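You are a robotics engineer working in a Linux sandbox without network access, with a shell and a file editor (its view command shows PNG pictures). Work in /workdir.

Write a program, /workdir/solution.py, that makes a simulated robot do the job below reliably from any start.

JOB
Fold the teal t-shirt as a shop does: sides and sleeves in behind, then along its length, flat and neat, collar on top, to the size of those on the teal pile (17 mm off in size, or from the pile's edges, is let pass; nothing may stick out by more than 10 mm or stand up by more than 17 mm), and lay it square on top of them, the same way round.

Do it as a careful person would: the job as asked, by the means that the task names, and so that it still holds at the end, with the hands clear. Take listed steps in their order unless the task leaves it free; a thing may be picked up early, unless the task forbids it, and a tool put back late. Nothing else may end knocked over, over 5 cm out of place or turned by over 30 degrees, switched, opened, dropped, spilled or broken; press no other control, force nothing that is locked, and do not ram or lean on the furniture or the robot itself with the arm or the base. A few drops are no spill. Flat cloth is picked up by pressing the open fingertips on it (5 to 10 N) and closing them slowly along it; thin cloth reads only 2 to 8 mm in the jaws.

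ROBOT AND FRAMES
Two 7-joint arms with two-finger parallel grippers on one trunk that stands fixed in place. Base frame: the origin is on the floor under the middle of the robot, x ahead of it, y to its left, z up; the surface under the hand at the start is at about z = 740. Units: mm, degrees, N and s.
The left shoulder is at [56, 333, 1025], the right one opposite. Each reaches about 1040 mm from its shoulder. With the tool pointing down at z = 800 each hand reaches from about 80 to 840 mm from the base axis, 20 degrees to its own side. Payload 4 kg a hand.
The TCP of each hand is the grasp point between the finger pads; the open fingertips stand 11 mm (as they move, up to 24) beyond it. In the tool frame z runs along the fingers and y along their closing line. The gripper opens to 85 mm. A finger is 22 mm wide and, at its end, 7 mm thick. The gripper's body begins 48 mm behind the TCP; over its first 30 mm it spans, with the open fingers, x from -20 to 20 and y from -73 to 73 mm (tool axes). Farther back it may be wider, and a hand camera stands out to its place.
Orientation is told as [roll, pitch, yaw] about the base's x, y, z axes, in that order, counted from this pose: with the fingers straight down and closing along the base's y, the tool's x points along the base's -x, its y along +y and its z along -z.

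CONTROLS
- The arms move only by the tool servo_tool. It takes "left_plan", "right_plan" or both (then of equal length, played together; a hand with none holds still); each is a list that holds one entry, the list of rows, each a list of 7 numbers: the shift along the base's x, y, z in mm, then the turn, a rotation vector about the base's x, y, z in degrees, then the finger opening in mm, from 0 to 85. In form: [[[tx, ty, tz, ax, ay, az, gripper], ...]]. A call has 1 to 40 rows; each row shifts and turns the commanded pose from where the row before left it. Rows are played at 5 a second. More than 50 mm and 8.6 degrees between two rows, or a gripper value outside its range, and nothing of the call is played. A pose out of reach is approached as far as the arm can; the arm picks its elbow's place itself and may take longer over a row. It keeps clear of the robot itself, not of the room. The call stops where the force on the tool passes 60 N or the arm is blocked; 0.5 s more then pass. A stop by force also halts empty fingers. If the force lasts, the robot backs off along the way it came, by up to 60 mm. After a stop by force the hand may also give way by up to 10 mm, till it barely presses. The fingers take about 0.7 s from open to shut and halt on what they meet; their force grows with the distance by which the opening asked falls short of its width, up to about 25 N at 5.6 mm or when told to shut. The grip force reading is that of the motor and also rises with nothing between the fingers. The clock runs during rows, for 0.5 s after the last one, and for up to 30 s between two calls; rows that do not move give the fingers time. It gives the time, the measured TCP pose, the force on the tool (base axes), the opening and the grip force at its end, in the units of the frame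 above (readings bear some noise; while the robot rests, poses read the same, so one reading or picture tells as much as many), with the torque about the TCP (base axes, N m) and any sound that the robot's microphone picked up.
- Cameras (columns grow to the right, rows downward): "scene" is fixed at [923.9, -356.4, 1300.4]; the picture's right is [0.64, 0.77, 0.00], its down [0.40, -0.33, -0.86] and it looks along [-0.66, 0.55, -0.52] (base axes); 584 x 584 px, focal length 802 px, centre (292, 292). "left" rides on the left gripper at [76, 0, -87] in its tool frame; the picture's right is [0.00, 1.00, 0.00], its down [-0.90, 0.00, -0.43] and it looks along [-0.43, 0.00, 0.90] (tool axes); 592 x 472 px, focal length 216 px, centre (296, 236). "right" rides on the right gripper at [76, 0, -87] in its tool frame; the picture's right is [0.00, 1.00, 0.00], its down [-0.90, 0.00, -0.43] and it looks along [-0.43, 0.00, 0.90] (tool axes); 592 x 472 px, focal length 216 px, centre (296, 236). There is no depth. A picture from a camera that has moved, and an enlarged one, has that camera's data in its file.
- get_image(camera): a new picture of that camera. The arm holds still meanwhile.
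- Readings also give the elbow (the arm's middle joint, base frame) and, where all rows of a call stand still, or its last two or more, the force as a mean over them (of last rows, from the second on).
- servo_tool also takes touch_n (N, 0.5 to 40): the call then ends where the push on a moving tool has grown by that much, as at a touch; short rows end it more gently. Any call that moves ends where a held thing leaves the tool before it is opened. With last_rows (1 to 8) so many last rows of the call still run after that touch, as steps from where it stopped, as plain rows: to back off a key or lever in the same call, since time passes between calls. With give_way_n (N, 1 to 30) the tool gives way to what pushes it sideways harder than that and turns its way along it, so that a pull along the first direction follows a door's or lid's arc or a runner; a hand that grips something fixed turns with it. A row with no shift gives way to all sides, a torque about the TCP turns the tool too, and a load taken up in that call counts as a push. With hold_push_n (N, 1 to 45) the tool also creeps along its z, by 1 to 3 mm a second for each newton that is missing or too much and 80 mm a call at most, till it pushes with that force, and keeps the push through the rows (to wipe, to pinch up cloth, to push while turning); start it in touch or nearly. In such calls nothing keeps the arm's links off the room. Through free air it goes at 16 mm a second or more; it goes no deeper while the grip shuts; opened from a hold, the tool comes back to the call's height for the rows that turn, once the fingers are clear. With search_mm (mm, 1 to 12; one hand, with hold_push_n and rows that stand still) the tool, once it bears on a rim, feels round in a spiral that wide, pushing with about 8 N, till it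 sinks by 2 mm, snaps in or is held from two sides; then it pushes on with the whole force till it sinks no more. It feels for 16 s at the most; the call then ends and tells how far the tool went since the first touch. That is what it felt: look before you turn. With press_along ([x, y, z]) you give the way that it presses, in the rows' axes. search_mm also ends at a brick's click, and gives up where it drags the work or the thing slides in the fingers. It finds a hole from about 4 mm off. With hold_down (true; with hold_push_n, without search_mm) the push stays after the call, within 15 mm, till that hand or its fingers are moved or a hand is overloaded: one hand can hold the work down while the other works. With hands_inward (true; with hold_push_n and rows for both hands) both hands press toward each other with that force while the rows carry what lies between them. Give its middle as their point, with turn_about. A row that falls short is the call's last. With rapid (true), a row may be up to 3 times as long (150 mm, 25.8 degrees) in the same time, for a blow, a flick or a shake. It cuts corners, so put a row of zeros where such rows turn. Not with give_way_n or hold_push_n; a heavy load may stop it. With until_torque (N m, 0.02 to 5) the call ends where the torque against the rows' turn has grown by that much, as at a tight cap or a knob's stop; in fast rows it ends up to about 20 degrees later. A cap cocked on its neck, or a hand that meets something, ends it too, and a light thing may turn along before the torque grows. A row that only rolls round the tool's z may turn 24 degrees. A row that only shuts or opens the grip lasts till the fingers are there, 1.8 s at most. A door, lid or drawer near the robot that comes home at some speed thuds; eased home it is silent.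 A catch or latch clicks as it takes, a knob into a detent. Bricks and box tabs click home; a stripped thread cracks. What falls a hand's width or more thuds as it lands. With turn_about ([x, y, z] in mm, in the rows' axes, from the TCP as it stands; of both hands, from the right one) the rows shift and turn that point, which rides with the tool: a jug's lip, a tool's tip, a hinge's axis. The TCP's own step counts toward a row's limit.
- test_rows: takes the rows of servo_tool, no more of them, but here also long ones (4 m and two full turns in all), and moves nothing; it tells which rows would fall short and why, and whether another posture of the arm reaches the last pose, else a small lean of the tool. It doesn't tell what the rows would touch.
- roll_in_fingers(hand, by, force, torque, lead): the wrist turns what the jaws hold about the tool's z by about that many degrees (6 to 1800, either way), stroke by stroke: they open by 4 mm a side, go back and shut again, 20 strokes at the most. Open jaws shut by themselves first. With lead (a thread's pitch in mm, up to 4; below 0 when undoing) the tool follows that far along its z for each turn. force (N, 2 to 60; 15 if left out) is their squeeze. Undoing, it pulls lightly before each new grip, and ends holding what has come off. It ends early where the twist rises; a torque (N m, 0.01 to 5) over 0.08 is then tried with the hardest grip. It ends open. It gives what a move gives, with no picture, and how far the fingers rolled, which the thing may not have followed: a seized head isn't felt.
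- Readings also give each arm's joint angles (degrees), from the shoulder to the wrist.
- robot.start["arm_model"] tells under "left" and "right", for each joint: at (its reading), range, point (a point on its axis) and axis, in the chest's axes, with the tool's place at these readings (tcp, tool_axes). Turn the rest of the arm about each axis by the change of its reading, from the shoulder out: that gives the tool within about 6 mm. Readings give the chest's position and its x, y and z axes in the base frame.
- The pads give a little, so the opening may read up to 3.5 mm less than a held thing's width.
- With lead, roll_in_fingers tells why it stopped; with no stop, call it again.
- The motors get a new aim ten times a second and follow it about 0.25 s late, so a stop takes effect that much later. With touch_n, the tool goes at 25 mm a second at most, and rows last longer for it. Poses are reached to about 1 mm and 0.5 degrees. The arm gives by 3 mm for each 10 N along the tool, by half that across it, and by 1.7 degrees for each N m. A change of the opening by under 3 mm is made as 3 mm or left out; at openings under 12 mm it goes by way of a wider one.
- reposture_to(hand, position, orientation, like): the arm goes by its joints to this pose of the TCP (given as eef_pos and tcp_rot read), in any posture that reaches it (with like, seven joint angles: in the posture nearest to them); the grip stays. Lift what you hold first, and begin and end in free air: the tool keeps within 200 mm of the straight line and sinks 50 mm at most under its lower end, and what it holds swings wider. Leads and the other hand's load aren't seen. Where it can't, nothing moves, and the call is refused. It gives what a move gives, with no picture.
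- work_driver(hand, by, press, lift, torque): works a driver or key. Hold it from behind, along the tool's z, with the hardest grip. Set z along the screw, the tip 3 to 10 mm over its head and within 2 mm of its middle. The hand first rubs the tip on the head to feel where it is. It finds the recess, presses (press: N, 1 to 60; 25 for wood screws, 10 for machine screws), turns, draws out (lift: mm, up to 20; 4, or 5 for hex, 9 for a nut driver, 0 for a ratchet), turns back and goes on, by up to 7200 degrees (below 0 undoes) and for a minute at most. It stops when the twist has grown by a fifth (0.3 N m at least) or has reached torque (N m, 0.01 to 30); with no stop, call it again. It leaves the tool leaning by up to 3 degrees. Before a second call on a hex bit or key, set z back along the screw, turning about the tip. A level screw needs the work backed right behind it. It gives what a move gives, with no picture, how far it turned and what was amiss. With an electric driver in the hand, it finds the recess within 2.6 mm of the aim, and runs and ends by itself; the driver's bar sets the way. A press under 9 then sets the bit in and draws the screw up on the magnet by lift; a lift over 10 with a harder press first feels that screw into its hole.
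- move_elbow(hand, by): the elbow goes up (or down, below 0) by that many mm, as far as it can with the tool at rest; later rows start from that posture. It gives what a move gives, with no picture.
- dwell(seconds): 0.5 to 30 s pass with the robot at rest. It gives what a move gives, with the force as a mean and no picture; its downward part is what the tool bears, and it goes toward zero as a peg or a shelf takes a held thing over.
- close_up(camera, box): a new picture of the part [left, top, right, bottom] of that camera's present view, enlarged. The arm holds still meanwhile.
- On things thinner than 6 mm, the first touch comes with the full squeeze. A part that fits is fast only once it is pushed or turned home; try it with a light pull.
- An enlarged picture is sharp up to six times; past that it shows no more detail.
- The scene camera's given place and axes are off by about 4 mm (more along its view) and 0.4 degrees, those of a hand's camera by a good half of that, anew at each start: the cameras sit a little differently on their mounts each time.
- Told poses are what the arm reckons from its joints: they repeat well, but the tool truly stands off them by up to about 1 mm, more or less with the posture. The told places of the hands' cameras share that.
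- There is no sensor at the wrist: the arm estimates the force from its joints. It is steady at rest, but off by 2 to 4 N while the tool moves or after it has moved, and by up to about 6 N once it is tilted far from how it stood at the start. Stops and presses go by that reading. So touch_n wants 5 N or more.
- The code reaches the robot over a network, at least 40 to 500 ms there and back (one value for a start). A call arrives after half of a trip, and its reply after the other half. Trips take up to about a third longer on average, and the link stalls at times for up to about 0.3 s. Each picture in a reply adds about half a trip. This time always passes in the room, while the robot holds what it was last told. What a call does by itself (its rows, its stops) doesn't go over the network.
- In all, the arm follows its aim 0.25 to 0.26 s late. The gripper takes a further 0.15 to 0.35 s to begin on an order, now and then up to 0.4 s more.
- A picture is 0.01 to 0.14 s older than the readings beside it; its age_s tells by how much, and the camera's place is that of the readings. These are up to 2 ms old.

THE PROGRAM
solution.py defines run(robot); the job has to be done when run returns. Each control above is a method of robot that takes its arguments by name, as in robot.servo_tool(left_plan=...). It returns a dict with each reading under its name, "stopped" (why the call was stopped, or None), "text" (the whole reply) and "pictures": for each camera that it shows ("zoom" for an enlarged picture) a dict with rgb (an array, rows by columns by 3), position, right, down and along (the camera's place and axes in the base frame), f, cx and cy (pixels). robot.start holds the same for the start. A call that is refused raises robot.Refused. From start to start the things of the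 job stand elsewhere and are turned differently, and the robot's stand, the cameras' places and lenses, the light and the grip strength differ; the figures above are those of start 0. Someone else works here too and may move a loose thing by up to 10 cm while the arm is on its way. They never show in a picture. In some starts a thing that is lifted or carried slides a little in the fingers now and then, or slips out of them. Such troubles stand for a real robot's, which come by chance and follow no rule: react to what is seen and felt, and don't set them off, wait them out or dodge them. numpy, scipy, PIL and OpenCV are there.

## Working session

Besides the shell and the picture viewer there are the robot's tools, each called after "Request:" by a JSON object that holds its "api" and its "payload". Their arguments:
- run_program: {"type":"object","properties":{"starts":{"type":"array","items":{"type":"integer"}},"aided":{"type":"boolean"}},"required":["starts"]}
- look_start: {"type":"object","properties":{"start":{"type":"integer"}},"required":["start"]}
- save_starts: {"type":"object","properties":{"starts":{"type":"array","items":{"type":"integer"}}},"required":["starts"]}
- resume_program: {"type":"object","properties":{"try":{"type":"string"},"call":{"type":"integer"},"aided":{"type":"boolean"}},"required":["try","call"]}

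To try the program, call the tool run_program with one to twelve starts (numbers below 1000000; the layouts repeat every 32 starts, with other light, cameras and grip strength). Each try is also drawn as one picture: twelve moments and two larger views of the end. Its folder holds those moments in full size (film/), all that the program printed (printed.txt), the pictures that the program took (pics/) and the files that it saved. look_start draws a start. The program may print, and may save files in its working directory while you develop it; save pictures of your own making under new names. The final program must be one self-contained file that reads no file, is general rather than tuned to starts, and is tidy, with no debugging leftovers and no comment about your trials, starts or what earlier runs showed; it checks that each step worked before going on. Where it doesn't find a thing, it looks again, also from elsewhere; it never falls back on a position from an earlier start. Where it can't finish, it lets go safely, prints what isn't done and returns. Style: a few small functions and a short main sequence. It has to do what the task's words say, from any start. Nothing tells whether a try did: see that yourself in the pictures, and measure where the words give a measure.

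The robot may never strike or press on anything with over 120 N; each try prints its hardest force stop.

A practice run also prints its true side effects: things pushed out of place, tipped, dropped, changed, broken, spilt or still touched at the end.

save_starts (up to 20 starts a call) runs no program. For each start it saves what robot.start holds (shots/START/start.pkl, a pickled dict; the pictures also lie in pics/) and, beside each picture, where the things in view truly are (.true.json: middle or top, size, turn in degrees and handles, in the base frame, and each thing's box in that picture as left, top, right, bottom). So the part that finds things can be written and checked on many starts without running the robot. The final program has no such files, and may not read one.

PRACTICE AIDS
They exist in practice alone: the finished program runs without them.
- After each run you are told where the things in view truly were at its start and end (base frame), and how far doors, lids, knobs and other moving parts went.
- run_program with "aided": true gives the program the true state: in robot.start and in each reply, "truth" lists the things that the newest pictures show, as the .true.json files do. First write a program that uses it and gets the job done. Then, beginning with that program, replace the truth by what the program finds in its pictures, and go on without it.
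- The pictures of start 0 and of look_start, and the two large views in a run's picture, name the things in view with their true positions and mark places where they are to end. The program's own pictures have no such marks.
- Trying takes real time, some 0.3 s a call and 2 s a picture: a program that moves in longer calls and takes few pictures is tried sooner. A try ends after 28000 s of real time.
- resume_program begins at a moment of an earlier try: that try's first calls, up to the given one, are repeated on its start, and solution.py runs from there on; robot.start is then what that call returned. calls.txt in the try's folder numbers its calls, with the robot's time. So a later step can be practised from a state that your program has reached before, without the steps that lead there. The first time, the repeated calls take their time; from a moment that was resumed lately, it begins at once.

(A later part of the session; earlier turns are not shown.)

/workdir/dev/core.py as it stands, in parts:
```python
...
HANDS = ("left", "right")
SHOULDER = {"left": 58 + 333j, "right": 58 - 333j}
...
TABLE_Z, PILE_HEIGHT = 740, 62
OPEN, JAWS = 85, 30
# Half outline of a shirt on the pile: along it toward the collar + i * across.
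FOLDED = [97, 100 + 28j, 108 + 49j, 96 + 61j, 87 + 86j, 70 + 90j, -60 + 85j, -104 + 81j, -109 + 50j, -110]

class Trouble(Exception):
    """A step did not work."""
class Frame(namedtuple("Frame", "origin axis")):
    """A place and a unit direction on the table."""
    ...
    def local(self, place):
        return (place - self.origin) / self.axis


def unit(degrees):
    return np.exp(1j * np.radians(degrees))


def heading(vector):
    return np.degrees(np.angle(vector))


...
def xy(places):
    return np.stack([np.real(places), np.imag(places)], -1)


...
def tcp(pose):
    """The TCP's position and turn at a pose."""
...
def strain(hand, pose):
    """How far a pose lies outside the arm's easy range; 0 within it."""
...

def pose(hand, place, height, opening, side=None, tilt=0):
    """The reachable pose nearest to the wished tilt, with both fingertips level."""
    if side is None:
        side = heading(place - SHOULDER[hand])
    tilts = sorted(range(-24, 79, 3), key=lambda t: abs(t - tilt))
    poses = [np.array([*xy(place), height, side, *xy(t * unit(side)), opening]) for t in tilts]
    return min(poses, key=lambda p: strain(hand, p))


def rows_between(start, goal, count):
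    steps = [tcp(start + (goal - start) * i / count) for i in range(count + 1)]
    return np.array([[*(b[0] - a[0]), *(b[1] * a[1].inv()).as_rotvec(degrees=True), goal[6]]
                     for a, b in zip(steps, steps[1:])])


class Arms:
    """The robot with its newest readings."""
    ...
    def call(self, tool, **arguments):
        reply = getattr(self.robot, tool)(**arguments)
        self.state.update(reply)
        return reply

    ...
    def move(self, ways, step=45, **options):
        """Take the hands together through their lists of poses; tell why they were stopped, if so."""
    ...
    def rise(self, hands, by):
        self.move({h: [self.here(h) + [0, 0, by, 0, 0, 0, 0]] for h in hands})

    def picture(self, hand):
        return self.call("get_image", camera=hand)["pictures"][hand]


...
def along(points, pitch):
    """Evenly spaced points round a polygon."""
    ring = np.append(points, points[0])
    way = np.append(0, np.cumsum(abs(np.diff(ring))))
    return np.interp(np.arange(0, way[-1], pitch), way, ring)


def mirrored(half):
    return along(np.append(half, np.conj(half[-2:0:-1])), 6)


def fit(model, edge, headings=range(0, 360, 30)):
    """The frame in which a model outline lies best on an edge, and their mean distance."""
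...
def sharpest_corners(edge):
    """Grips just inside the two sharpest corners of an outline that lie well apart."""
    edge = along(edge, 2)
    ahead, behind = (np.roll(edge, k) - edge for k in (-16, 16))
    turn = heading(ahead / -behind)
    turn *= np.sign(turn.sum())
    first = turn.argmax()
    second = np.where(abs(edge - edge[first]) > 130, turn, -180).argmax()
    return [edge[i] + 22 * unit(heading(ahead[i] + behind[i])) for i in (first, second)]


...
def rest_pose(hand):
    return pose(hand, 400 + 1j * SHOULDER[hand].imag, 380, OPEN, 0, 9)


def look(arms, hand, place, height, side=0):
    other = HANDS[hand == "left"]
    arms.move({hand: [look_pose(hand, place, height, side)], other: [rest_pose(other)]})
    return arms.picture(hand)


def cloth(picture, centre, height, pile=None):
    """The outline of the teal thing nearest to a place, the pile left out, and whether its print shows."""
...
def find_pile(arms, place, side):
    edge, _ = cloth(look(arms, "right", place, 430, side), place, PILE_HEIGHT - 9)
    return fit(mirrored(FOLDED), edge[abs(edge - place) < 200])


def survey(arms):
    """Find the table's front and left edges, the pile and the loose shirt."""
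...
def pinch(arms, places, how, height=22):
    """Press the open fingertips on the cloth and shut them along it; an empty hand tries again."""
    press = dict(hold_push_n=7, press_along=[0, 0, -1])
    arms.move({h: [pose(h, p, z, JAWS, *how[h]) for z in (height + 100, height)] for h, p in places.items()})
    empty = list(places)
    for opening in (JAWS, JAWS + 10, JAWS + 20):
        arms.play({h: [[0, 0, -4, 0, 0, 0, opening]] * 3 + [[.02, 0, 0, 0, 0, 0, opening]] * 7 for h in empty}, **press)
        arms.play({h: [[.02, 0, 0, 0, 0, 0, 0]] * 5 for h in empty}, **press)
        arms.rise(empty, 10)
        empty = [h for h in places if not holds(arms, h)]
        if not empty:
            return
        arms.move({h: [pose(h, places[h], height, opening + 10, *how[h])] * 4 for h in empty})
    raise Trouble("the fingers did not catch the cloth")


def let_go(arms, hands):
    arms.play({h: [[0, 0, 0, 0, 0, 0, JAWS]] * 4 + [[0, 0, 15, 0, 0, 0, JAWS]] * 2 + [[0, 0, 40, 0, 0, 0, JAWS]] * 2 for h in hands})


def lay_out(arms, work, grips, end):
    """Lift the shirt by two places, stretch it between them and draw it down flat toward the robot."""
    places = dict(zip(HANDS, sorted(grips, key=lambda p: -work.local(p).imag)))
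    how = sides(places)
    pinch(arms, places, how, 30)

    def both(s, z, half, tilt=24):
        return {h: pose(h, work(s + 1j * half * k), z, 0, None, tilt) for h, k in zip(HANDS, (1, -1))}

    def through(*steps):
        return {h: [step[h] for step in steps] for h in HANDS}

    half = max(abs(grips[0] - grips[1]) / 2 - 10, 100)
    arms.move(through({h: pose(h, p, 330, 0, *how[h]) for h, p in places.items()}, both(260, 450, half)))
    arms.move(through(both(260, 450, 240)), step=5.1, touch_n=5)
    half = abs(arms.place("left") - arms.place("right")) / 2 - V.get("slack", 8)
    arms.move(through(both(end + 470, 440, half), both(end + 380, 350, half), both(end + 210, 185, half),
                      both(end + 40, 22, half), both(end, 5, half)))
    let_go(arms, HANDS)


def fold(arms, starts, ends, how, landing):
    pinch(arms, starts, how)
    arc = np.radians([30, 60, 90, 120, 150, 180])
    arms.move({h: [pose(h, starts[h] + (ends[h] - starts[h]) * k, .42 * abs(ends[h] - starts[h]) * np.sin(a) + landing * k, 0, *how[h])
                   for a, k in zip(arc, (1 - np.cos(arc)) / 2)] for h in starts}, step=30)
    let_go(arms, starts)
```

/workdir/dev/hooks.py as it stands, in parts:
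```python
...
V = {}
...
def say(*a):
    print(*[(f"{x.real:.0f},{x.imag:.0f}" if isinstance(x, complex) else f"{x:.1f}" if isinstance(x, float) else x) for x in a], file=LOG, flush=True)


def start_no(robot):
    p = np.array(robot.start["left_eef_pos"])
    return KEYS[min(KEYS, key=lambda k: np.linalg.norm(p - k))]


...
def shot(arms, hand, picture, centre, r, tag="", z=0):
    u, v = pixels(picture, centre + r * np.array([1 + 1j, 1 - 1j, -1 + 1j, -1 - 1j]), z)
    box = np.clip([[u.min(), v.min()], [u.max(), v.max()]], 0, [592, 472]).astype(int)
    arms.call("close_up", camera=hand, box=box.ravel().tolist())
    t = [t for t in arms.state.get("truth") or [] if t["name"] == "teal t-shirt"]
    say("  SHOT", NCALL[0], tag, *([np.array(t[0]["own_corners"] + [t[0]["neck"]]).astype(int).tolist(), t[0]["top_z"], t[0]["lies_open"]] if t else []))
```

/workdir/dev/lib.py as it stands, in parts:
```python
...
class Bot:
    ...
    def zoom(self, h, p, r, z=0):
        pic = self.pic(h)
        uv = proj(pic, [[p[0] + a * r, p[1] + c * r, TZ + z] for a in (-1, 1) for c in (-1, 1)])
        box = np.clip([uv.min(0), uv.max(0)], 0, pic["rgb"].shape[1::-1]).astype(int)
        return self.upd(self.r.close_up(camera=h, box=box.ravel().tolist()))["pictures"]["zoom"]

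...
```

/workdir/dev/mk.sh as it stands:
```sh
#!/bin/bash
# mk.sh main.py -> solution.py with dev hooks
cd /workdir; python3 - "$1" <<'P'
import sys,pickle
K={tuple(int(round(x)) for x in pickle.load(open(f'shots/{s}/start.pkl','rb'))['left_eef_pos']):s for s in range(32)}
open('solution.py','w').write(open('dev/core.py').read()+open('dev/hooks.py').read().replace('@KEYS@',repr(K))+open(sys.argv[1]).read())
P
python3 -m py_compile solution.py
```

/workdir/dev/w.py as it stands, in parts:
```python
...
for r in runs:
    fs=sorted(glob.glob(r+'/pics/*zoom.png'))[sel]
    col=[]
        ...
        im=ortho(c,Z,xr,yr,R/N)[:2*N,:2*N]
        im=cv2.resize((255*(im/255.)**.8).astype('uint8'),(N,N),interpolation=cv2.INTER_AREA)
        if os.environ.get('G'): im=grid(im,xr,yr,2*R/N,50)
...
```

View /tmp/o.jpg

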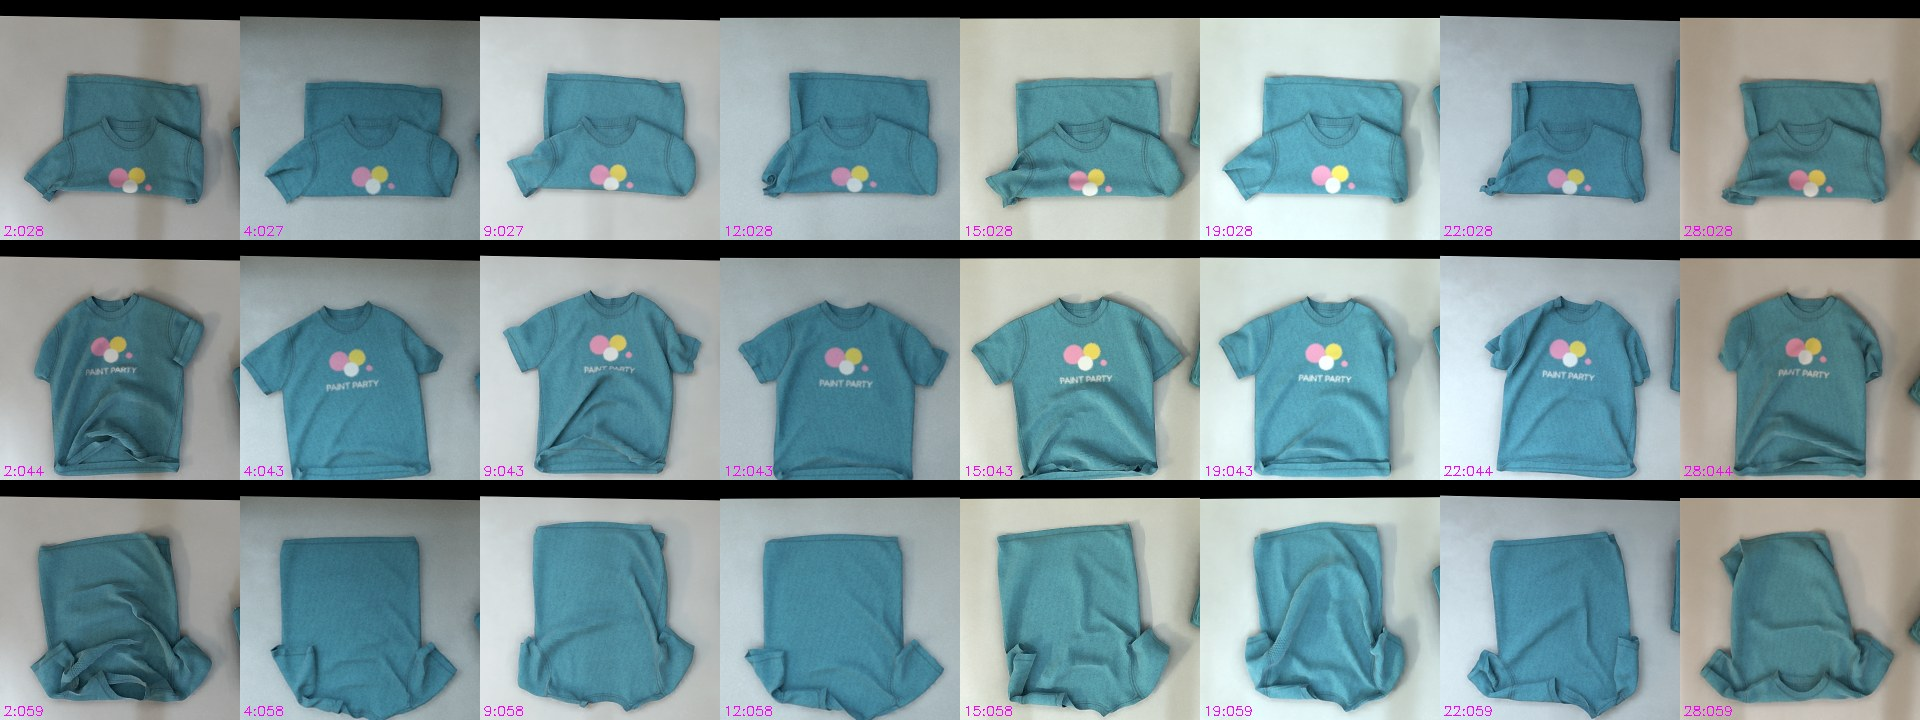

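```bash
cd /workdir; G=1 W=3 python3 dev/w.py 011_start12,011_start4 600 1:; for s in 2 4 9 12 15 19 22 28; do echo -n "$s: "; grep -E '^(13|24|35)\[' runs/011_start$s/log.txt | grep -oE ' g[0-9.]+/[0-9]+' | xargs; done; ls runs/011_start12/film; grep -h SHOT runs/011_start12/log.txt
```

```text
2: g3.5/6 g4.4/25 g3.5/6 g3.3/5 g2.4/25 g2.4/7
4: g1.6/32 g2.8/32 g4.0/10 g4.4/9 g4.4/9 g3.2/7
9: g2.5/23 g3.2/23 g2.9/4 g3.2/3 g2.5/10 g2.1/22
12: g3.2/8 g3.8/8 g2.9/36 g3.2/36 g3.2/16 g3.2/6
15: g3.1/6 g3.6/11 g2.1/35 g2.7/35 g3.1/9 g2.1/35
19: g1.5/27 g5.2/18 g3.6/27 g3.6/8 g2.0/7 g2.4/26
22: g3.2/13 g4.5/33 g2.9/8 g3.2/8 g3.2/8 g2.9/32
28: g3.2/9 g4.4/31 g3.6/7 g3.2/10 g2.8/31 g2.8/31
00_0s.png
01_16s.png
02_21s.png
03_38s.png
04_44s.png
05_60s.png
06_67s.png
07_80s.png
08_88s.png
09_102s.png
10_109s.png
11_122s.png
  SHOT 9 heap [[498, -241, 741], [483, -261, 741], [517, -323, 741], [423, -244, 747], [561, -280, 750]] 808.0 0.2
  SHOT 20 lay1 face True [[641, 106, 751], [623, -178, 742], [443, -186, 741], [421, 172, 760], [542, -10, 746]] 772.0 0.6
  SHOT 31 lay2 face True [[289, 131, 755], [292, -132, 753], [560, -222, 741], [576, 225, 746], [657, -8, 742]] 766.0 0.9
  SHOT 42 lay3 face False [[662, 154, 750], [677, -117, 742], [383, -219, 750], [421, 134, 760], [311, -1, 765]] 773.0 0.9
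```

View /tmp/o.jpg

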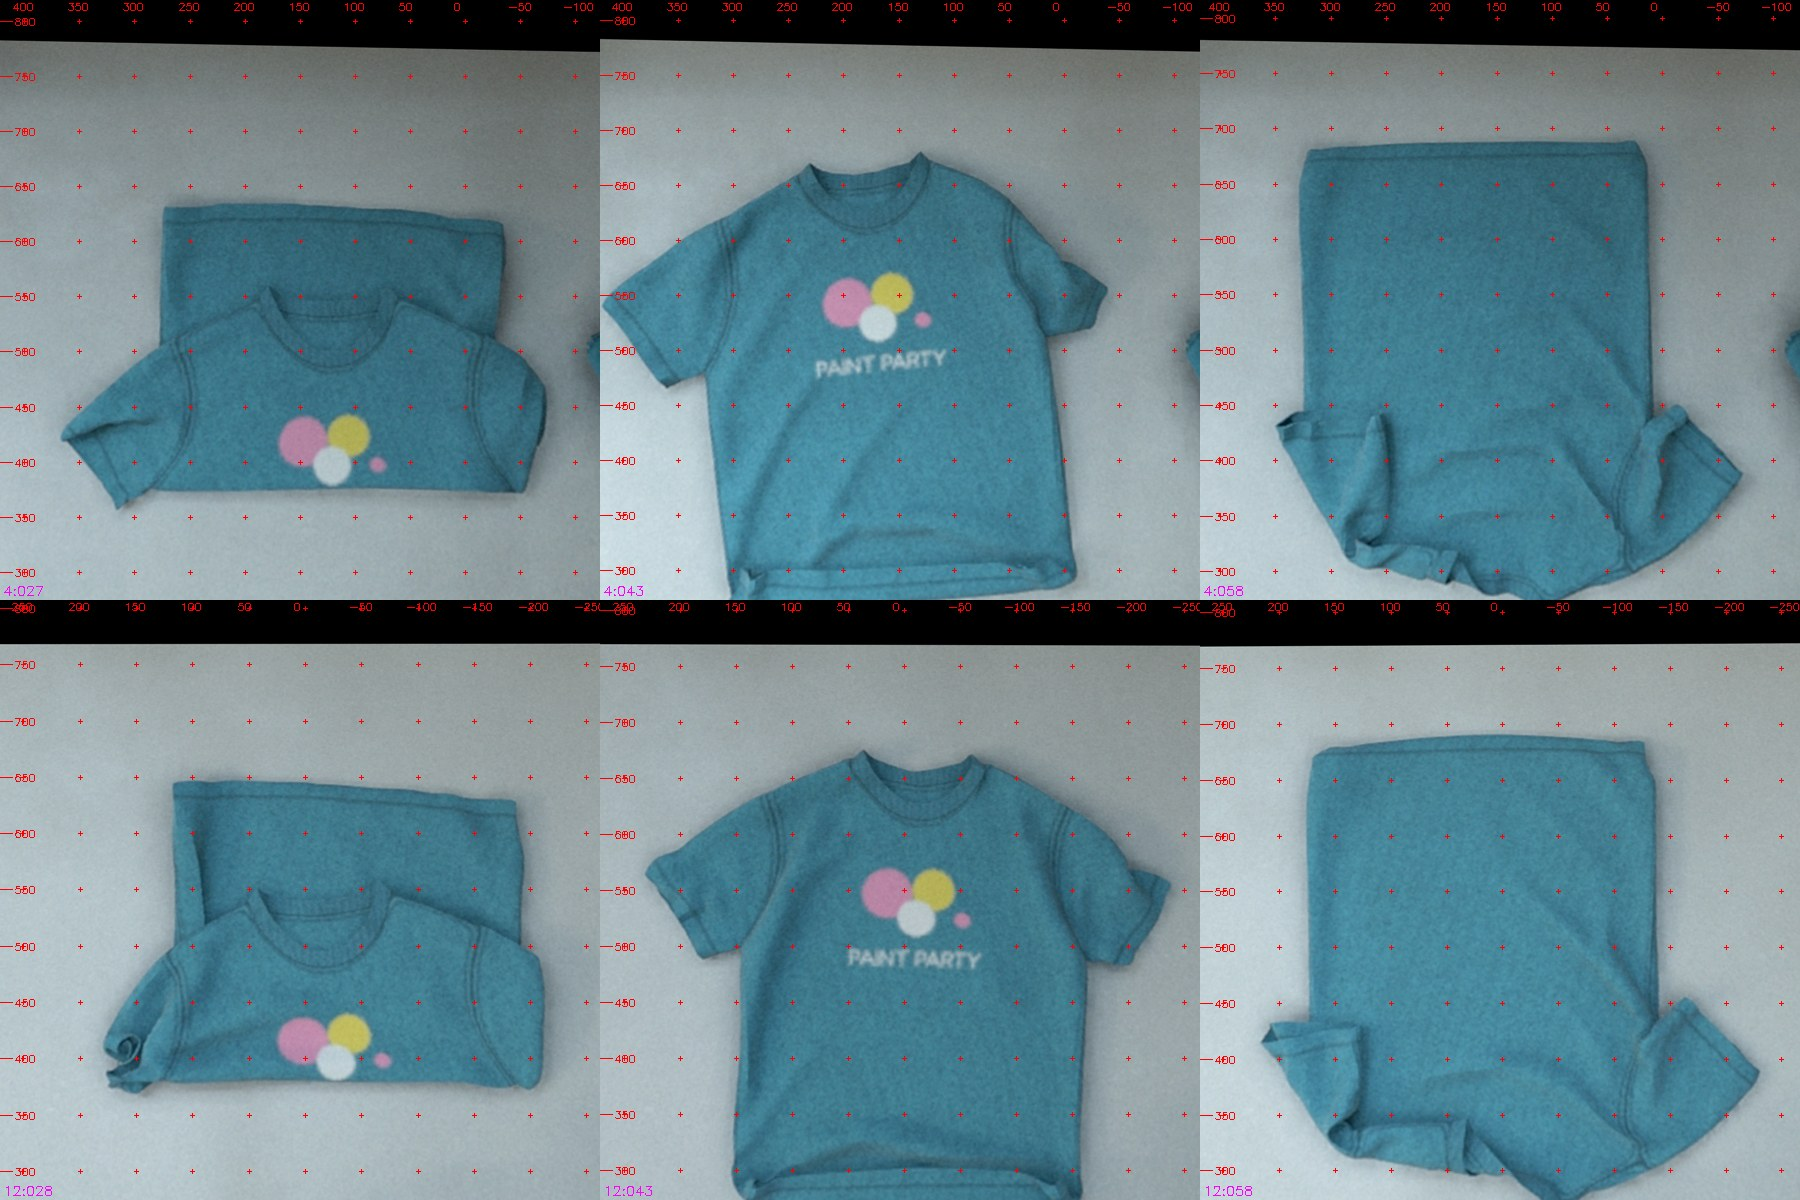

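```bash
cd /workdir; python3 - <<'E'
s=open('dev/core.py').read()
s=s.replace('''def pose(hand, place, height, opening, side=None, tilt=0):
    """The reachable pose nearest to the wished tilt, with both fingertips level."""
    if side is None:
        side = heading(place - SHOULDER[hand])
    tilts = sorted(range(-24, 79, 3), key=lambda t: abs(t - tilt))
    poses = [np.array([*xy(place), height, side, *xy(t * unit(side)), opening]) for t in tilts]
''','''def pose(hand, place, height, opening, side=None, tilt=0, level=True):
    """The reachable pose nearest to the wished tilt; unless level, it may lean over one fingertip."""
    out = heading(place - SHOULDER[hand])
    side = out if side is None else side
    more = np.array(sorted(range(-48, 70, 3), key=abs)) * unit(side if level else out)
    poses = [np.array([*xy(place), height, side, *xy(tilt * unit(side) + lean), opening]) for lean in more]
''')
s=s.replace('''return [edge[i] + 22 * unit(heading(ahead[i] + behind[i])) for i in (first, second)]''','''return [edge[i] + d * unit(heading(ahead[i] + behind[i])) for i, d in zip(sorted((first, second), key=lambda i: -edge[i].imag), V["inset"])]''')
a=s.index('    arms.move(through(both(end + 470'); b=s.index('    let_go(arms, HANDS)')
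s=s[:a]+'''    drop = 480 - end
    arms.move(through(both(480, drop - 10, half), both(400, drop - 105, half), both(end + 45, 22, half), both(end, 5, half)))
'''+s[b:]
s=s.replace('''        arms.rise(empty, 10)
''','''        arms.rise(empty, 12)
        peek(arms, empty)
''')
open('dev/core.py','w').write(s)
open('dev/hooks.py','a').write('''

def peek(arms, hands):
    if V.get("peek"):
        for h in hands:
            arms.call("close_up", camera=h, box=[206, 230, 386, 374])


def run(robot):
    try:
        main(robot)
    except Exception as e:
        import traceback; say(traceback.format_exc()); print("EXC", repr(e)[:80])
''')
s=open('dev/w.py').read()
s=s.replace("fs=sorted(glob.glob(r+'/pics/*zoom.png'))[sel]","fs=[f for f in sorted(glob.glob(r+'/pics/*zoom.png')) if (json.load(open(f[:-4]+'.json'))['position'][2]<900)==bool(os.environ.get('P'))][sel]")
s=s.replace("        im=cv2.resize((255","        if os.environ.get('P'): im=c['rgb'][:,60:532]\n        im=cv2.resize((255")
open('dev/w.py','w').write(s)
E
cat > dev/m2.py <<'E'


def extreme(edge, frame, direction):
    q = frame.local(edge)
    return q[(q * np.conj(direction)).real.argmax()]


def body_frame(edge, work):
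    """Origin at the hem's middle, axis from the collar toward the hem."""
    frame = work
    for _ in range(2):
        q = frame.local(edge)
        far = q.real.max()
        mid = [(lambda t: s + .5j * (t.max() + t.min()))(q.imag[abs(q.real - s) < 3]) for s in (far - 115, far - 40)]
        a, b = (extreme(edge, frame, 1 + k * 1j) for k in (1, -1))
        axis = unit(heading(unit(heading(mid[1] - mid[0])) * .5 + unit(heading((a - b) / 1j))))
        frame = Frame(frame(mid[1]), frame.axis * axis)
        q = frame.local(edge)
        frame = Frame(frame(np.median(q.real[(q.real > -40) & (abs(q.imag) < 70)])), frame.axis)
    return frame


def width_at(q, s, k):
    return (k * q.imag[abs(q.real - s) < 4]).max()


def main(robot):
    arms = Arms(robot)
    n = start_no(robot)
    i = [2, 4, 9, 12, 15, 19, 22, 28, 13, 16, 24, 25].index(n)
    V.update(inset=([8, 14, 20][i % 3], [6, 10, 14, 18][i // 3]), peek=True, g=[5, 20, 10, 0][i % 4], un=[100, 125][i % 2])
    say(V)
    table, left, things = survey(arms)
    side = heading(table.axis)
    pile, err = find_pile(arms, things[0], side)
    say("pile", pile.origin, heading(pile.axis), err)
    robot_at = table.local(0)
    t = max(robot_at.imag, table.local(pile(mirrored(FOLDED))).imag.max() + 245)
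    t = min(t, table.local(left.origin).imag - 240)
    work = Frame(table(max(25, robot_at.real + 290) + 1j * t), table.axis)
    say("work", work.origin)
    pic = look(arms, "left", things[1], 420, side)
    edge, _ = cloth(pic, things[1], 12, pile)
    grips = sharpest_corners(edge)
    say("grips", *grips)
    lay_out(arms, work, grips, 185)

    def view(tag, z=5):
        pic = look(arms, "left", work(215), 540, side)
        edge, face = cloth(pic, work(215), z, pile)
        shot(arms, "left", pic, work(215), 260, f"{tag} face {face}")
        return edge

    edge = view("lay1")
    hem = body_frame(edge, work)
    q = hem.local(edge)
    near = np.median(q.real[(q.real < -120) & (abs(q.imag) < 100)])
    T = V["un"]
    d = 436 + near - (28 if T == 100 else 39) - 17
    starts = {h: hem(near + d + 1j * T * k) for h, k in zip(HANDS, (1, -1))}
    ends = {h: hem(near - d + 5 + 1j * T * k) for h, k in zip(HANDS, (1, -1))}
    say("unflap", near, d)
    fold(arms, starts, ends, {h: (heading(hem.axis) - 20 * k, 12) for h, k in zip(HANDS, (1, -1))}, 5)
    edge = view("flat")
    hem = body_frame(edge, work)
    for k in (1, -1):
        q = hem.local(edge)
        e = width_at(q, -22, k)
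        tip = extreme(edge, hem, -.15 + k * 1j)
        g = V["g"]
        corner, cuff = -15 + 1j * k * (e - g), tip + 4 - 20j * k
        say("side", k, e, tip, q.real.min())
        goal = [-15 + 1j * k * (190 - (e - g - 15)), cuff.real + 1j * k * (190 - abs(cuff.imag) - 4)]
        order = min((HANDS, HANDS[::-1]), key=lambda o: max(abs(hem(p) - SHOULDER[h]) for h, p in zip(o, (corner, cuff))))
        a = heading(hem.axis)
        how = {order[0]: (a, 12), order[1]: (a + (65 if order[1] == "right" else -65), 9)}
        fold(arms, dict(zip(order, hem(np.array([corner, cuff])))), dict(zip(order, hem(np.array(goal)))), how, 12)
        edge = view(f"side{k}", 8)
    q = hem.local(edge)
    say("widths", *[f"{width_at(q, s, 1):.0f}/{width_at(q, s, -1):.0f}" for s in (-20, -100, -200, -300, -370)], q.real.min())
    top = q.real.min()
    starts = {h: hem(-16 + 1j * k * (width_at(q, -20, k) - max(5, g / 2))) for h, k in zip(HANDS, (1, -1))}
    ends = {h: hem(top + 48 + 1j * k * (width_at(q, -20, k) - max(5, g / 2))) for h, k in zip(HANDS, (1, -1))}
    fold(arms, starts, ends, {h: (heading(hem.axis) - 15 * k, 15) for h, k in zip(HANDS, (1, -1))}, 22)
    edge = view("length", 12)
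    q = hem.local(edge)
    end = np.median(q.real[(q.real > q.real.max() - 30) & (abs(q.imag) < 40)])
    mid = (width_at(q, end - 40, 1) - width_at(q, end - 40, -1)) / 2
    say("packet", end - q.real.min(), mid, width_at(q, end - 40, 1) + width_at(q, end - 40, -1))
    pile, err = find_pile(arms, pile.origin, side)
    say("pile", pile.origin, heading(pile.axis), err)
    arms.move({"left": [rest_pose("left")]})
    grip = hem(end - [8, 16, 25][i % 3] + 1j * mid)
    cam = heading(hem.axis) + 90
    pinch(arms, {"right": grip}, {"right": (cam, 0)}, 40)
    c2 = heading(pile.axis) + 90
    H = PILE_HEIGHT
    way = [pose("right", grip - 60 * hem.axis, 120, 0, cam, 0, False), pose("right", grip - 100 * hem.axis, 310, 0, cam, 0, False)]
    way += [pose("right", pile(s), z, 0, c2, 0, False) for s, z in ((150, H + 245), (150, H + 200), (90, H + 140), (-60, H + 30), (-108, H + 12))]
    arms.move({"right": way})
    let_go(arms, ["right"])
    pic = look(arms, "right", pile.origin, 430, side)
    shot(arms, "right", pic, pile.origin, 190, "end", 70)
E
dev/mk.sh dev/m2.py
```

```text
(no output)
```

Request:
{"api": "run_program", "payload": {"starts": [2,4,9,12,15,19,22,28,13,16,24,25], "aided": true}}

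```text
start 2: the program ran to its end; ended at 173 s after 78 calls; force stops 0; side effects: none; picture: runs/012_start2/film.png
truly, at the start (base frame, mm): teal t-shirt middle [536.0, 100.0, 764.0], its own corners (two of the hem, then the upper outer ends) [[535.0, 131.0, 741.0], [519.0, 111.0, 741.0], [550.0, 48.0, 741.0], [460.0, 131.0, 747.0]], the middle of its top edge [596.0, 89.0, 750.0], 23% lying open; folded teal t-shirt middle [489.0, -298.0, 792.0], turned -80.0 degrees; folded teal t-shirt middle [495.0, -287.0, 771.0], turned -79.0 degrees; folded teal t-shirt middle [491.0, -294.0, 750.0], turned -81.0 degrees
truly, at the end (base frame, mm): teal t-shirt middle [499.0, -296.0, 819.0], its own corners (two of the hem, then the upper outer ends) [[543.0, -209.0, 807.0], [585.0, -344.0, 804.0], [633.0, -323.0, 766.0], [538.0, -267.0, 806.0]], the middle of its top edge [536.0, -289.0, 808.0], 29% lying open; folded teal t-shirt middle [489.0, -298.0, 792.0], turned -80.0 degrees; folded teal t-shirt middle [495.0, -287.0, 771.0], turned -79.0 degrees; folded teal t-shirt middle [491.0, -294.0, 750.0], turned -81.0 degrees

start 4: the program ran to its end; ended at 130 s after 54 calls; force stops 0; side effects: none; picture: runs/012_start4/film.png
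truly, at the start (base frame, mm): teal t-shirt middle [407.0, 77.0, 764.0], its own corners (two of the hem, then the upper outer ends) [[395.0, 106.0, 741.0], [386.0, 82.0, 741.0], [436.0, 32.0, 741.0], [324.0, 82.0, 747.0]], the middle of its top edge [467.0, 86.0, 750.0], 24% lying open; folded teal t-shirt middle [464.0, -221.0, 792.0], turned -67.0 degrees; folded teal t-shirt middle [467.0, -219.0, 771.0], turned -65.0 degrees; folded teal t-shirt middle [465.0, -224.0, 750.0], turned -68.0 degrees
truly, at the end (base frame, mm): teal t-shirt middle [469.0, 99.0, 751.0], its own corners (two of the hem, then the upper outer ends) [[698.0, -16.0, 742.0], [422.0, -10.0, 755.0], [402.0, -4.0, 748.0], [580.0, 303.0, 755.0]], the middle of its top edge [453.0, 140.0, 760.0], 53% lying open; folded teal t-shirt middle [464.0, -221.0, 792.0], turned -67.0 degrees; folded teal t-shirt middle [467.0, -219.0, 771.0], turned -65.0 degrees; folded teal t-shirt middle [465.0, -224.0, 750.0], turned -68.0 degrees
EXC ValueError('zero-size array to reduction operation maximum which has no identity

start 9: the program ran to its end; ended at 159 s after 78 calls; force stops 0; side effects: none; picture: runs/012_start9/film.png
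truly, at the start (base frame, mm): teal t-shirt middle [480.0, 50.0, 764.0], its own corners (two of the hem, then the upper outer ends) [[476.0, 80.0, 741.0], [462.0, 59.0, 741.0], [499.0, -1.0, 741.0], [401.0, 73.0, 747.0]], the middle of its top edge [541.0, 44.0, 750.0], 23% lying open; folded teal t-shirt middle [544.0, -399.0, 792.0], turned -85.0 degrees; folded teal t-shirt middle [551.0, -389.0, 771.0], turned -83.0 degrees; folded teal t-shirt middle [547.0, -398.0, 750.0], turned -86.0 degrees
truly, at the end (base frame, mm): teal t-shirt middle [573.0, -397.0, 820.0], its own corners (two of the hem, then the upper outer ends) [[645.0, -364.0, 804.0], [643.0, -475.0, 803.0], [618.0, -486.0, 823.0], [594.0, -340.0, 827.0]], the middle of its top edge [657.0, -435.0, 804.0], 28% lying open; folded teal t-shirt middle [544.0, -399.0, 792.0], turned -85.0 degrees; folded teal t-shirt middle [551.0, -389.0, 771.0], turned -83.0 degrees; folded teal t-shirt middle [547.0, -398.0, 750.0], turned -86.0 degrees

start 12: the program ran to its end; ended at 134 s after 62 calls; force stops 0; side effects: none; picture: runs/012_start12/film.png
truly, at the start (base frame, mm): teal t-shirt middle [501.0, -271.0, 764.0], its own corners (two of the hem, then the upper outer ends) [[498.0, -241.0, 741.0], [483.0, -261.0, 741.0], [517.0, -323.0, 741.0], [423.0, -244.0, 747.0]], the middle of its top edge [561.0, -280.0, 750.0], 24% lying open; folded teal t-shirt middle [561.0, -654.0, 792.0], turned -59.0 degrees; folded teal t-shirt middle [562.0, -651.0, 771.0], turned -58.0 degrees; folded teal t-shirt middle [561.0, -660.0, 750.0], turned -61.0 degrees
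truly, at the end (base frame, mm): teal t-shirt middle [432.0, -36.0, 750.0], its own corners (two of the hem, then the upper outer ends) [[661.0, 39.0, 742.0], [473.0, -181.0, 745.0], [429.0, -212.0, 760.0], [366.0, 128.0, 741.0]], the middle of its top edge [373.0, -25.0, 747.0], 55% lying open; folded teal t-shirt middle [562.0, -651.0, 771.0], turned -58.0 degrees; folded teal t-shirt middle [561.0, -654.0, 792.0], turned -59.0 degrees; folded teal t-shirt middle [561.0, -660.0, 750.0], turned -61.0 degrees
EXC Trouble('the fingers did not catch the cloth')

start 15: the program ran to its end; ended at 151 s after 64 calls; force stops 0; side effects: none; picture: runs/012_start15/film.png
truly, at the start (base frame, mm): teal t-shirt middle [556.0, 79.0, 764.0], its own corners (two of the hem, then the upper outer ends) [[561.0, 109.0, 741.0], [541.0, 93.0, 741.0], [557.0, 24.0, 741.0], [488.0, 126.0, 747.0]], the middle of its top edge [611.0, 54.0, 750.0], 23% lying open; folded teal t-shirt middle [575.0, -151.0, 792.0], turned -104.0 degrees; folded teal t-shirt middle [581.0, -153.0, 771.0], turned -103.0 degrees; folded teal t-shirt middle [574.0, -156.0, 750.0], turned -106.0 degrees
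truly, at the end (base frame, mm): teal t-shirt middle [435.0, 152.0, 753.0], its own corners (two of the hem, then the upper outer ends) [[630.0, 54.0, 742.0], [420.0, 44.0, 742.0], [402.0, 32.0, 758.0], [492.0, 354.0, 746.0]], the middle of its top edge [397.0, 196.0, 766.0], 49% lying open; folded teal t-shirt middle [575.0, -152.0, 792.0], turned -104.0 degrees; folded teal t-shirt middle [581.0, -153.0, 771.0], turned -103.0 degrees
EXC ValueError('zero-size array to reduction operation maximum which has no identity

start 19: the program ran to its end; ended at 154 s after 65 calls; force stops 0; side effects: none; picture: runs/012_start19/film.png
truly, at the start (base frame, mm): teal t-shirt middle [655.0, 86.0, 764.0], its own corners (two of the hem, then the upper outer ends) [[660.0, 116.0, 741.0], [640.0, 100.0, 741.0], [656.0, 31.0, 741.0], [588.0, 133.0, 747.0]], the middle of its top edge [710.0, 61.0, 750.0], 23% lying open; folded teal t-shirt middle [683.0, -206.0, 792.0], turned -77.0 degrees; folded teal t-shirt middle [689.0, -196.0, 771.0], turned -76.0 degrees; folded teal t-shirt middle [685.0, -203.0, 750.0], turned -79.0 degrees
truly, at the end (base frame, mm): teal t-shirt middle [583.0, 127.0, 754.0], its own corners (two of the hem, then the upper outer ends) [[804.0, 217.0, 751.0], [689.0, -26.0, 742.0], [588.0, 5.0, 756.0], [501.0, 310.0, 741.0]], the middle of its top edge [541.0, 118.0, 753.0], 56% lying open; folded teal t-shirt middle [689.0, -196.0, 771.0], turned -76.0 degrees; folded teal t-shirt middle [683.0, -206.0, 792.0], turned -77.0 degrees; folded teal t-shirt middle [685.0, -203.0, 750.0], turned -79.0 degrees
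EXC ValueError('zero-size array to reduction operation maximum which has no identity

start 22: the program ran to its end; ended at 135 s after 62 calls; force stops 0; side effects: none; picture: runs/012_start22/film.png
truly, at the start (base frame, mm): teal t-shirt middle [482.0, -40.0, 764.0], its own corners (two of the hem, then the upper outer ends) [[470.0, -11.0, 741.0], [461.0, -35.0, 741.0], [511.0, -85.0, 741.0], [399.0, -35.0, 747.0]], the middle of its top edge [542.0, -32.0, 750.0], 23% lying open; folded teal t-shirt middle [618.0, -333.0, 792.0], turned -94.0 degrees; folded teal t-shirt middle [624.0, -331.0, 771.0], turned -93.0 degrees; folded teal t-shirt middle [618.0, -338.0, 750.0], turned -96.0 degrees
truly, at the end (base frame, mm): teal t-shirt middle [430.0, -9.0, 752.0], its own corners (two of the hem, then the upper outer ends) [[474.0, 58.0, 747.0], [483.0, -91.0, 760.0], [475.0, -120.0, 776.0], [486.0, 125.0, 762.0]], the middle of its top edge [394.0, -10.0, 755.0], 36% lying open; folded teal t-shirt middle [618.0, -333.0, 792.0], turned -94.0 degrees; folded teal t-shirt middle [624.0, -331.0, 771.0], turned -93.0 degrees; folded teal t-shirt middle [618.0, -338.0, 750.0], turned -96.0 degrees
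EXC Trouble('the fingers did not catch the cloth')

start 28: the program ran to its end; ended at 125 s after 50 calls; force stops 1, the hardest at 70 N; side effects: party tee is still touched; picture: runs/012_start28/film.png
truly, at the start (base frame, mm): teal t-shirt middle [559.0, 70.0, 764.0], its own corners (two of the hem, then the upper outer ends) [[546.0, 97.0, 741.0], [539.0, 73.0, 741.0], [592.0, 26.0, 741.0], [477.0, 69.0, 747.0]], the middle of its top edge [618.0, 82.0, 750.0], 23% lying open; folded teal t-shirt middle [609.0, -181.0, 792.0], turned -123.0 degrees; folded teal t-shirt middle [614.0, -176.0, 771.0], turned -122.0 degrees; folded teal t-shirt middle [606.0, -179.0, 750.0], turned -125.0 degrees
truly, at the end (base frame, mm): teal t-shirt middle [457.0, 152.0, 754.0], its own corners (two of the hem, then the upper outer ends) [[489.0, 308.0, 743.0], [523.0, 16.0, 742.0], [475.0, 25.0, 755.0], [426.0, 348.0, 741.0]], the middle of its top edge [457.0, 178.0, 754.0], 33% lying open
EXC Trouble('the fingers did not catch the cloth')

start 13: the program ran to its end; ended at 148 s after 67 calls; force stops 1, the hardest at 64 N; side effects: party tee is still touched; picture: runs/012_start13/film.png
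truly, at the start (base frame, mm): teal t-shirt middle [537.0, -34.0, 764.0], its own corners (two of the hem, then the upper outer ends) [[531.0, -4.0, 741.0], [518.0, -26.0, 741.0], [559.0, -84.0, 741.0], [457.0, -15.0, 747.0]], the middle of its top edge [598.0, -36.0, 750.0], 23% lying open; folded teal t-shirt middle [498.0, -289.0, 792.0], turned -89.0 degrees; folded teal t-shirt middle [505.0, -283.0, 771.0], turned -88.0 degrees; folded teal t-shirt middle [498.0, -291.0, 750.0], turned -91.0 degrees
truly, at the end (base frame, mm): teal t-shirt middle [419.0, 14.0, 752.0], its own corners (two of the hem, then the upper outer ends) [[611.0, 21.0, 753.0], [457.0, -89.0, 761.0], [426.0, -109.0, 767.0], [444.0, 241.0, 744.0]], the middle of its top edge [365.0, 43.0, 749.0], 46% lying open; folded teal t-shirt middle [505.0, -283.0, 771.0], turned -88.0 degrees; folded teal t-shirt middle [498.0, -289.0, 792.0], turned -89.0 degrees; folded teal t-shirt middle [498.0, -291.0, 750.0], turned -91.0 degrees
EXC Trouble('the fingers did not catch the cloth')

start 16: the program ran to its end; ended at 111 s after 55 calls; force stops 1, the hardest at 70 N; side effects: party tee is still touched; picture: runs/012_start16/film.png
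truly, at the start (base frame, mm): teal t-shirt middle [523.0, 24.0, 764.0], its own corners (two of the hem, then the upper outer ends) [[504.0, 48.0, 741.0], [502.0, 23.0, 741.0], [564.0, -12.0, 741.0], [442.0, 5.0, 747.0]], the middle of its top edge [578.0, 49.0, 750.0], 24% lying open; folded teal t-shirt middle [491.0, -246.0, 792.0], turned -61.0 degrees; folded teal t-shirt middle [492.0, -244.0, 771.0], turned -60.0 degrees; folded teal t-shirt middle [491.0, -252.0, 750.0], turned -63.0 degrees
truly, at the end (base frame, mm): teal t-shirt middle [505.0, 119.0, 758.0], its own corners (two of the hem, then the upper outer ends) [[483.0, 61.0, 743.0], [547.0, 102.0, 767.0], [439.0, 91.0, 741.0], [556.0, 163.0, 741.0]], the middle of its top edge [468.0, 279.0, 742.0], 30% lying open; folded teal t-shirt middle [492.0, -244.0, 771.0], turned -60.0 degrees; folded teal t-shirt middle [491.0, -246.0, 792.0], turned -61.0 degrees; folded teal t-shirt middle [491.0, -252.0, 750.0], turned -63.0 degrees
EXC Trouble('the fingers did not catch the cloth')

start 24: the program ran to its end; ended at 135 s after 62 calls; force stops 0; side effects: none; picture: runs/012_start24/film.png
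truly, at the start (base frame, mm): teal t-shirt middle [592.0, 35.0, 764.0], its own corners (two of the hem, then the upper outer ends) [[588.0, 65.0, 741.0], [574.0, 44.0, 741.0], [610.0, -17.0, 741.0], [514.0, 60.0, 747.0]], the middle of its top edge [652.0, 28.0, 750.0], 23% lying open; folded teal t-shirt middle [548.0, -321.0, 792.0], turned -109.0 degrees; folded teal t-shirt middle [553.0, -320.0, 771.0], turned -108.0 degrees; folded teal t-shirt middle [546.0, -323.0, 750.0], turned -110.0 degrees
truly, at the end (base frame, mm): teal t-shirt middle [511.0, 89.0, 752.0], its own corners (two of the hem, then the upper outer ends) [[530.0, 138.0, 760.0], [694.0, 136.0, 757.0], [564.0, -9.0, 767.0], [485.0, 239.0, 756.0]], the middle of its top edge [465.0, 47.0, 747.0], 47% lying open; folded teal t-shirt middle [553.0, -320.0, 771.0], turned -108.0 degrees; folded teal t-shirt middle [548.0, -321.0, 792.0], turned -109.0 degrees; folded teal t-shirt middle [546.0, -323.0, 750.0], turned -110.0 degrees
EXC Trouble('the fingers did not catch the cloth')

start 25: the program ran to its end; ended at 116 s after 56 calls; force stops 0; side effects: none; picture: runs/012_start25/film.png
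truly, at the start (base frame, mm): teal t-shirt middle [492.0, 0.0, 764.0], its own corners (two of the hem, then the upper outer ends) [[482.0, 29.0, 741.0], [472.0, 5.0, 741.0], [521.0, -46.0, 741.0], [410.0, 6.0, 747.0]], the middle of its top edge [553.0, 8.0, 750.0], 23% lying open; folded teal t-shirt middle [574.0, -372.0, 792.0], turned -114.0 degrees; folded teal t-shirt middle [579.0, -367.0, 771.0], turned -113.0 degrees; folded teal t-shirt middle [571.0, -369.0, 750.0], turned -116.0 degrees
truly, at the end (base frame, mm): teal t-shirt middle [371.0, -34.0, 752.0], its own corners (two of the hem, then the upper outer ends) [[452.0, 63.0, 743.0], [437.0, -172.0, 742.0], [383.0, -222.0, 752.0], [431.0, 98.0, 759.0]], the middle of its top edge [370.0, -18.0, 764.0], 36% lying open
EXC Trouble('the fingers did not catch the cloth')
```

```bash
cd /workdir; python3 dev/w.py 012_start2,012_start4,012_start9,012_start12,012_start13,012_start15 300; cp /tmp/o.jpg /tmp/o2.jpg; python3 dev/w.py 012_start16,012_start19,012_start22,012_start24,012_start25,012_start28 300; head -qn1 runs/012_*/log.txt >/dev/null
```

```text
(no output)
```

View /tmp/o2.jpg

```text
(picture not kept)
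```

View /tmp/o.jpg

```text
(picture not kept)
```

```bash
cd /workdir; python3 - <<'E'
s=open('dev/core.py').read()
a=s.index('def pose('); b=s.index('def rows_between')
s=s[:a]+'''def pose(hand, place, height, opening, side=None, tilt=0, roll=None):
    """The reachable pose nearest to the wished tilt. With no roll given, both fingertips stay level."""
    out = heading(place - SHOULDER[hand])
    side = out if side is None else side
    wish = (tilt + 1j * (roll or 0)) * unit(side)
    leans = wish + np.array(sorted(range(-48, 90, 3), key=abs)) * unit(side if roll is None else out)
    return min((np.array([*xy(place), height, side, *xy(lean), opening]) for lean in leans if abs(lean) < 88),
               key=lambda p: strain(hand, p))


'''+s[b:]
a=s.index('def let_go'); b=s.index('def lay_out')
s=s[:a]+'''def let_go(arms, hands):
    """Open the jaws where they are, draw them back off the cloth and lift them."""
    ways = {}
    for hand in hands:
        here = arms.here(hand)
        here[6] = JAWS
        back = -tcp(here)[1].apply([0, 0, -25])
        ways[hand] = [here] * 4 + [here + [*back, 0, 0, 0, 0], here + [*back[:2], 110, 0, 0, 0, 0]]
    arms.move(ways)


def together(*steps):
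    return {h: [step[h] for step in steps] for h in steps[0]}


'''+s[b:]
s=s.replace('''    def through(*steps):
        return {h: [step[h] for step in steps] for h in HANDS}

''','').replace('through(','together(')
s=s.replace('''    press = dict(hold_push_n=7''','''    if len(places) > 1 and abs(places["left"] - places["right"]) < 125:
        raise Trouble("the grips are too close together")
    press = dict(hold_push_n=7''')
s=s.replace("    pinch(arms, places, how, 30)\n","    pinch(arms, places, {h: (s, max(t, 18)) for h, (s, t) in how.items()}, 26)\n")
a=s.index('def fold(')
s=s[:a]+'''def fold_under(arms, shoulder, hem, outward):
    """Lift the shirt along a line from shoulder to hem, and lay it so that the side hanging from it goes behind."""
    far = min(HANDS, key=lambda h: abs(shoulder - SHOULDER[h]))
    near = HANDS[far == "left"]
    axis = unit(heading(shoulder - hem))
    places = {far: shoulder, near: hem}
    how = {far: (heading(axis), 18), near: (heading(axis) + (90 if near == "right" else -90), 27)}
    pinch(arms, places, how)

    def both(t, z, lean=0):
        poses = {}
        for hand, pull in ((far, V["pull"] * axis), (near, 0)):
            side, tilt = how[hand]
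            wish = tilt - (lean * outward / unit(side) if hand == far else 0)
            poses[hand] = pose(hand, places[hand] + pull + t * outward, z, 0, side, wish.real, wish.imag if hand == far else None)
        return poses

    arms.move(together(both(-40, 70), both(-135, 165), both(-135, 165), both(-120, 135), both(-25, 30, V["lean"]), both(V["over"], 10, V["lean"])), step=32)
    let_go(arms, HANDS)


def stack(arms, strip, half, pile):
    """Lift the strip at its fold line, so that both halves hang, and draw it down on the pile."""
    how = {h: (heading(strip.axis) - 90 * k, 24) for h, k in zip(HANDS, (1, -1))}
    pinch(arms, {h: strip(1j * half * k) for h, k in zip(HANDS, (1, -1))}, how, 28)

    def both(frame, s, z, lean=0):
        return {h: pose(h, frame(s + 1j * half * k), z, 0, heading(frame.axis) - 90 * k, 21, lean * k) for h, k in zip(HANDS, (1, -1))}

    top = PILE_HEIGHT
    arms.move(together(both(strip, 60, 90), both(strip, 150, 220), both(strip, 130, top + 260), both(pile, 135, top + 260)), step=35)
    arms.picture("scene")
    arms.move(together(both(pile, 135, top + 225), both(pile, 85, top + 170), both(pile, -60, top + 38, V["lean"]), both(pile, -102, top + 12, V["lean"])), step=25)
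    let_go(arms, HANDS)
'''
s=s.replace('''FOLDED = [''','''COLLAR = [-16, -12 + 28j, 49j, -12 + 62j, -27 + 95j, -36 + 113j]
FOLDED = [''')
open('dev/core.py','w').write(s)
s=open('dev/w.py').read()
s=s.replace("['position'][2]<900)","['position'][2]<1000)")
open('dev/w.py','w').write(s)
E
cat > dev/m3.py <<'E'


def extreme(edge, frame, direction):
    q = frame.local(edge)
    return q[(q * np.conj(direction)).real.argmax()]


def width_at(q, s, k):
    return (k * q.imag[abs(q.real - s) < 4]).max()


def end_at(q, t, k):
    return k * (k * q.real[abs(q.imag - t) < 4]).max()


def collar_frame(edge, work, reach=200):
    """Origin between the neck's peaks, axis from the hem toward them."""
    q = work.local(edge)
    half = np.array(COLLAR)
    line = np.append(np.conj(half[:0:-1]), half)
    model = along(np.append(line, line[-2:0:-1]), 5)
    model = model[abs(model.imag) < reach]
    neck = fit(model, edge[q.real > q.real.max() - 45], heading(work.axis) + np.array([-10, 10]))[0].origin
    s = q.real.min() + 45
    hem = work(s + .5j * (width_at(q, s, 1) - width_at(q, s, -1)))
    return Frame(neck, unit(heading(neck - hem)))


def main(robot):
    arms = Arms(robot)
    n = start_no(robot)
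    i = [2, 4, 9, 12, 15, 19, 22, 28].index(n)
    V.update(inset=(21, 18), hem=[6, 10][i % 2], lean=[0, 35][i // 2 % 2], pull=[0, 8][i // 4], over=5, slack=5)
    say(V)
    table, left, things = survey(arms)
    side = heading(table.axis)
    pile, err = find_pile(arms, things[0], side)
    say("pile", pile.origin, heading(pile.axis), err)
    robot_at = table.local(0)
    t = max(robot_at.imag, table.local(pile(mirrored(FOLDED))).imag.max() + 245)
    t = min(t, table.local(left.origin).imag - 240)
    work = Frame(table(max(25, robot_at.real + 290) + 1j * t), table.axis)
    say("work", work.origin)
    pic = look(arms, "left", things[1], 420, side)
    edge, _ = cloth(pic, things[1], 12, pile)
    grips = sharpest_corners(edge)
    lay_out(arms, work, grips, 100)

    def view(tag, z=5):
        pic = look(arms, "left", work(215), 540, side)
        edge, face = cloth(pic, work(215), z, pile)
        shot(arms, "left", pic, work(215), 260, f"{tag} face {face}")
        return edge

    edge = view("lay1")
    q = work.local(edge)
    grips = []
    for k in (1, -1):
        c = extreme(edge, work, 1 + k * 1j)
        t = k * (width_at(q, c.real - 14, k) - 9)
        grips.append(work(end_at(q, t - 8 * k, 1) - V["hem"] + 1j * t))
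    lay_out(arms, work, grips, 8)
    edge = view("lay2")
    shirt = collar_frame(edge, work)
    q = shirt.local(edge)
    T = 90
    say("shirt", shirt.origin, heading(shirt.axis), "len", end_at(q, T, -1), end_at(q, -T, -1))
    fold_under(arms, shirt(end_at(q, T, 1) - 12 + 1j * T), shirt(end_at(q, T, -1) + 10 + 1j * T), 1j * shirt.axis)
    edge = view("side1", 8)
    q = work.local(edge)
    a, b = (s + 1j * width_at(q, s, 1) for s in (q.real.max() - 70, q.real.min() + 50))
    line = Frame(work(a), work.axis * unit(heading(a - b)))
    q = line.local(edge)
    T = -178
    fold_under(arms, line(end_at(q, T, 1) - 12 + 1j * T), line(end_at(q, T, -1) + 10 + 1j * T), -1j * line.axis)
    edge = view("side2", 8)
    q = work.local(edge)
    a, b = (s + .5j * (width_at(q, s, 1) - width_at(q, s, -1)) for s in (q.real.max() - 70, q.real.min() + 50))
    line = Frame(work(a), work.axis * unit(heading(a - b)))
    q = line.local(edge)
    top = q.real.max()
    say("len", top - q.real.min(), "widths", *[f"{width_at(q, top - s, 1):.0f}/{width_at(q, top - s, -1):.0f}" for s in (45, 100, 160, 220, 300, 360)])
    s = top - 222
    l, r = width_at(q, s, 1), width_at(q, s, -1)
    strip = Frame(line(s + .5j * (l - r)), line.axis)
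    pile, err = find_pile(arms, pile.origin, side)
    say("pile", pile.origin, heading(pile.axis), err)
    stack(arms, strip, (l + r) / 2 - 12, pile)
    pic = look(arms, "right", pile.origin, 430, side)
    shot(arms, "right", pic, pile.origin, 190, "end", 70)
    q = pile.local(cloth(pic, pile.origin, 72)[0])
    say("END", q.real.min(), q.real.max(), q.imag.min(), q.imag.max())
E
dev/mk.sh dev/m3.py
```

```text
(no output)
```

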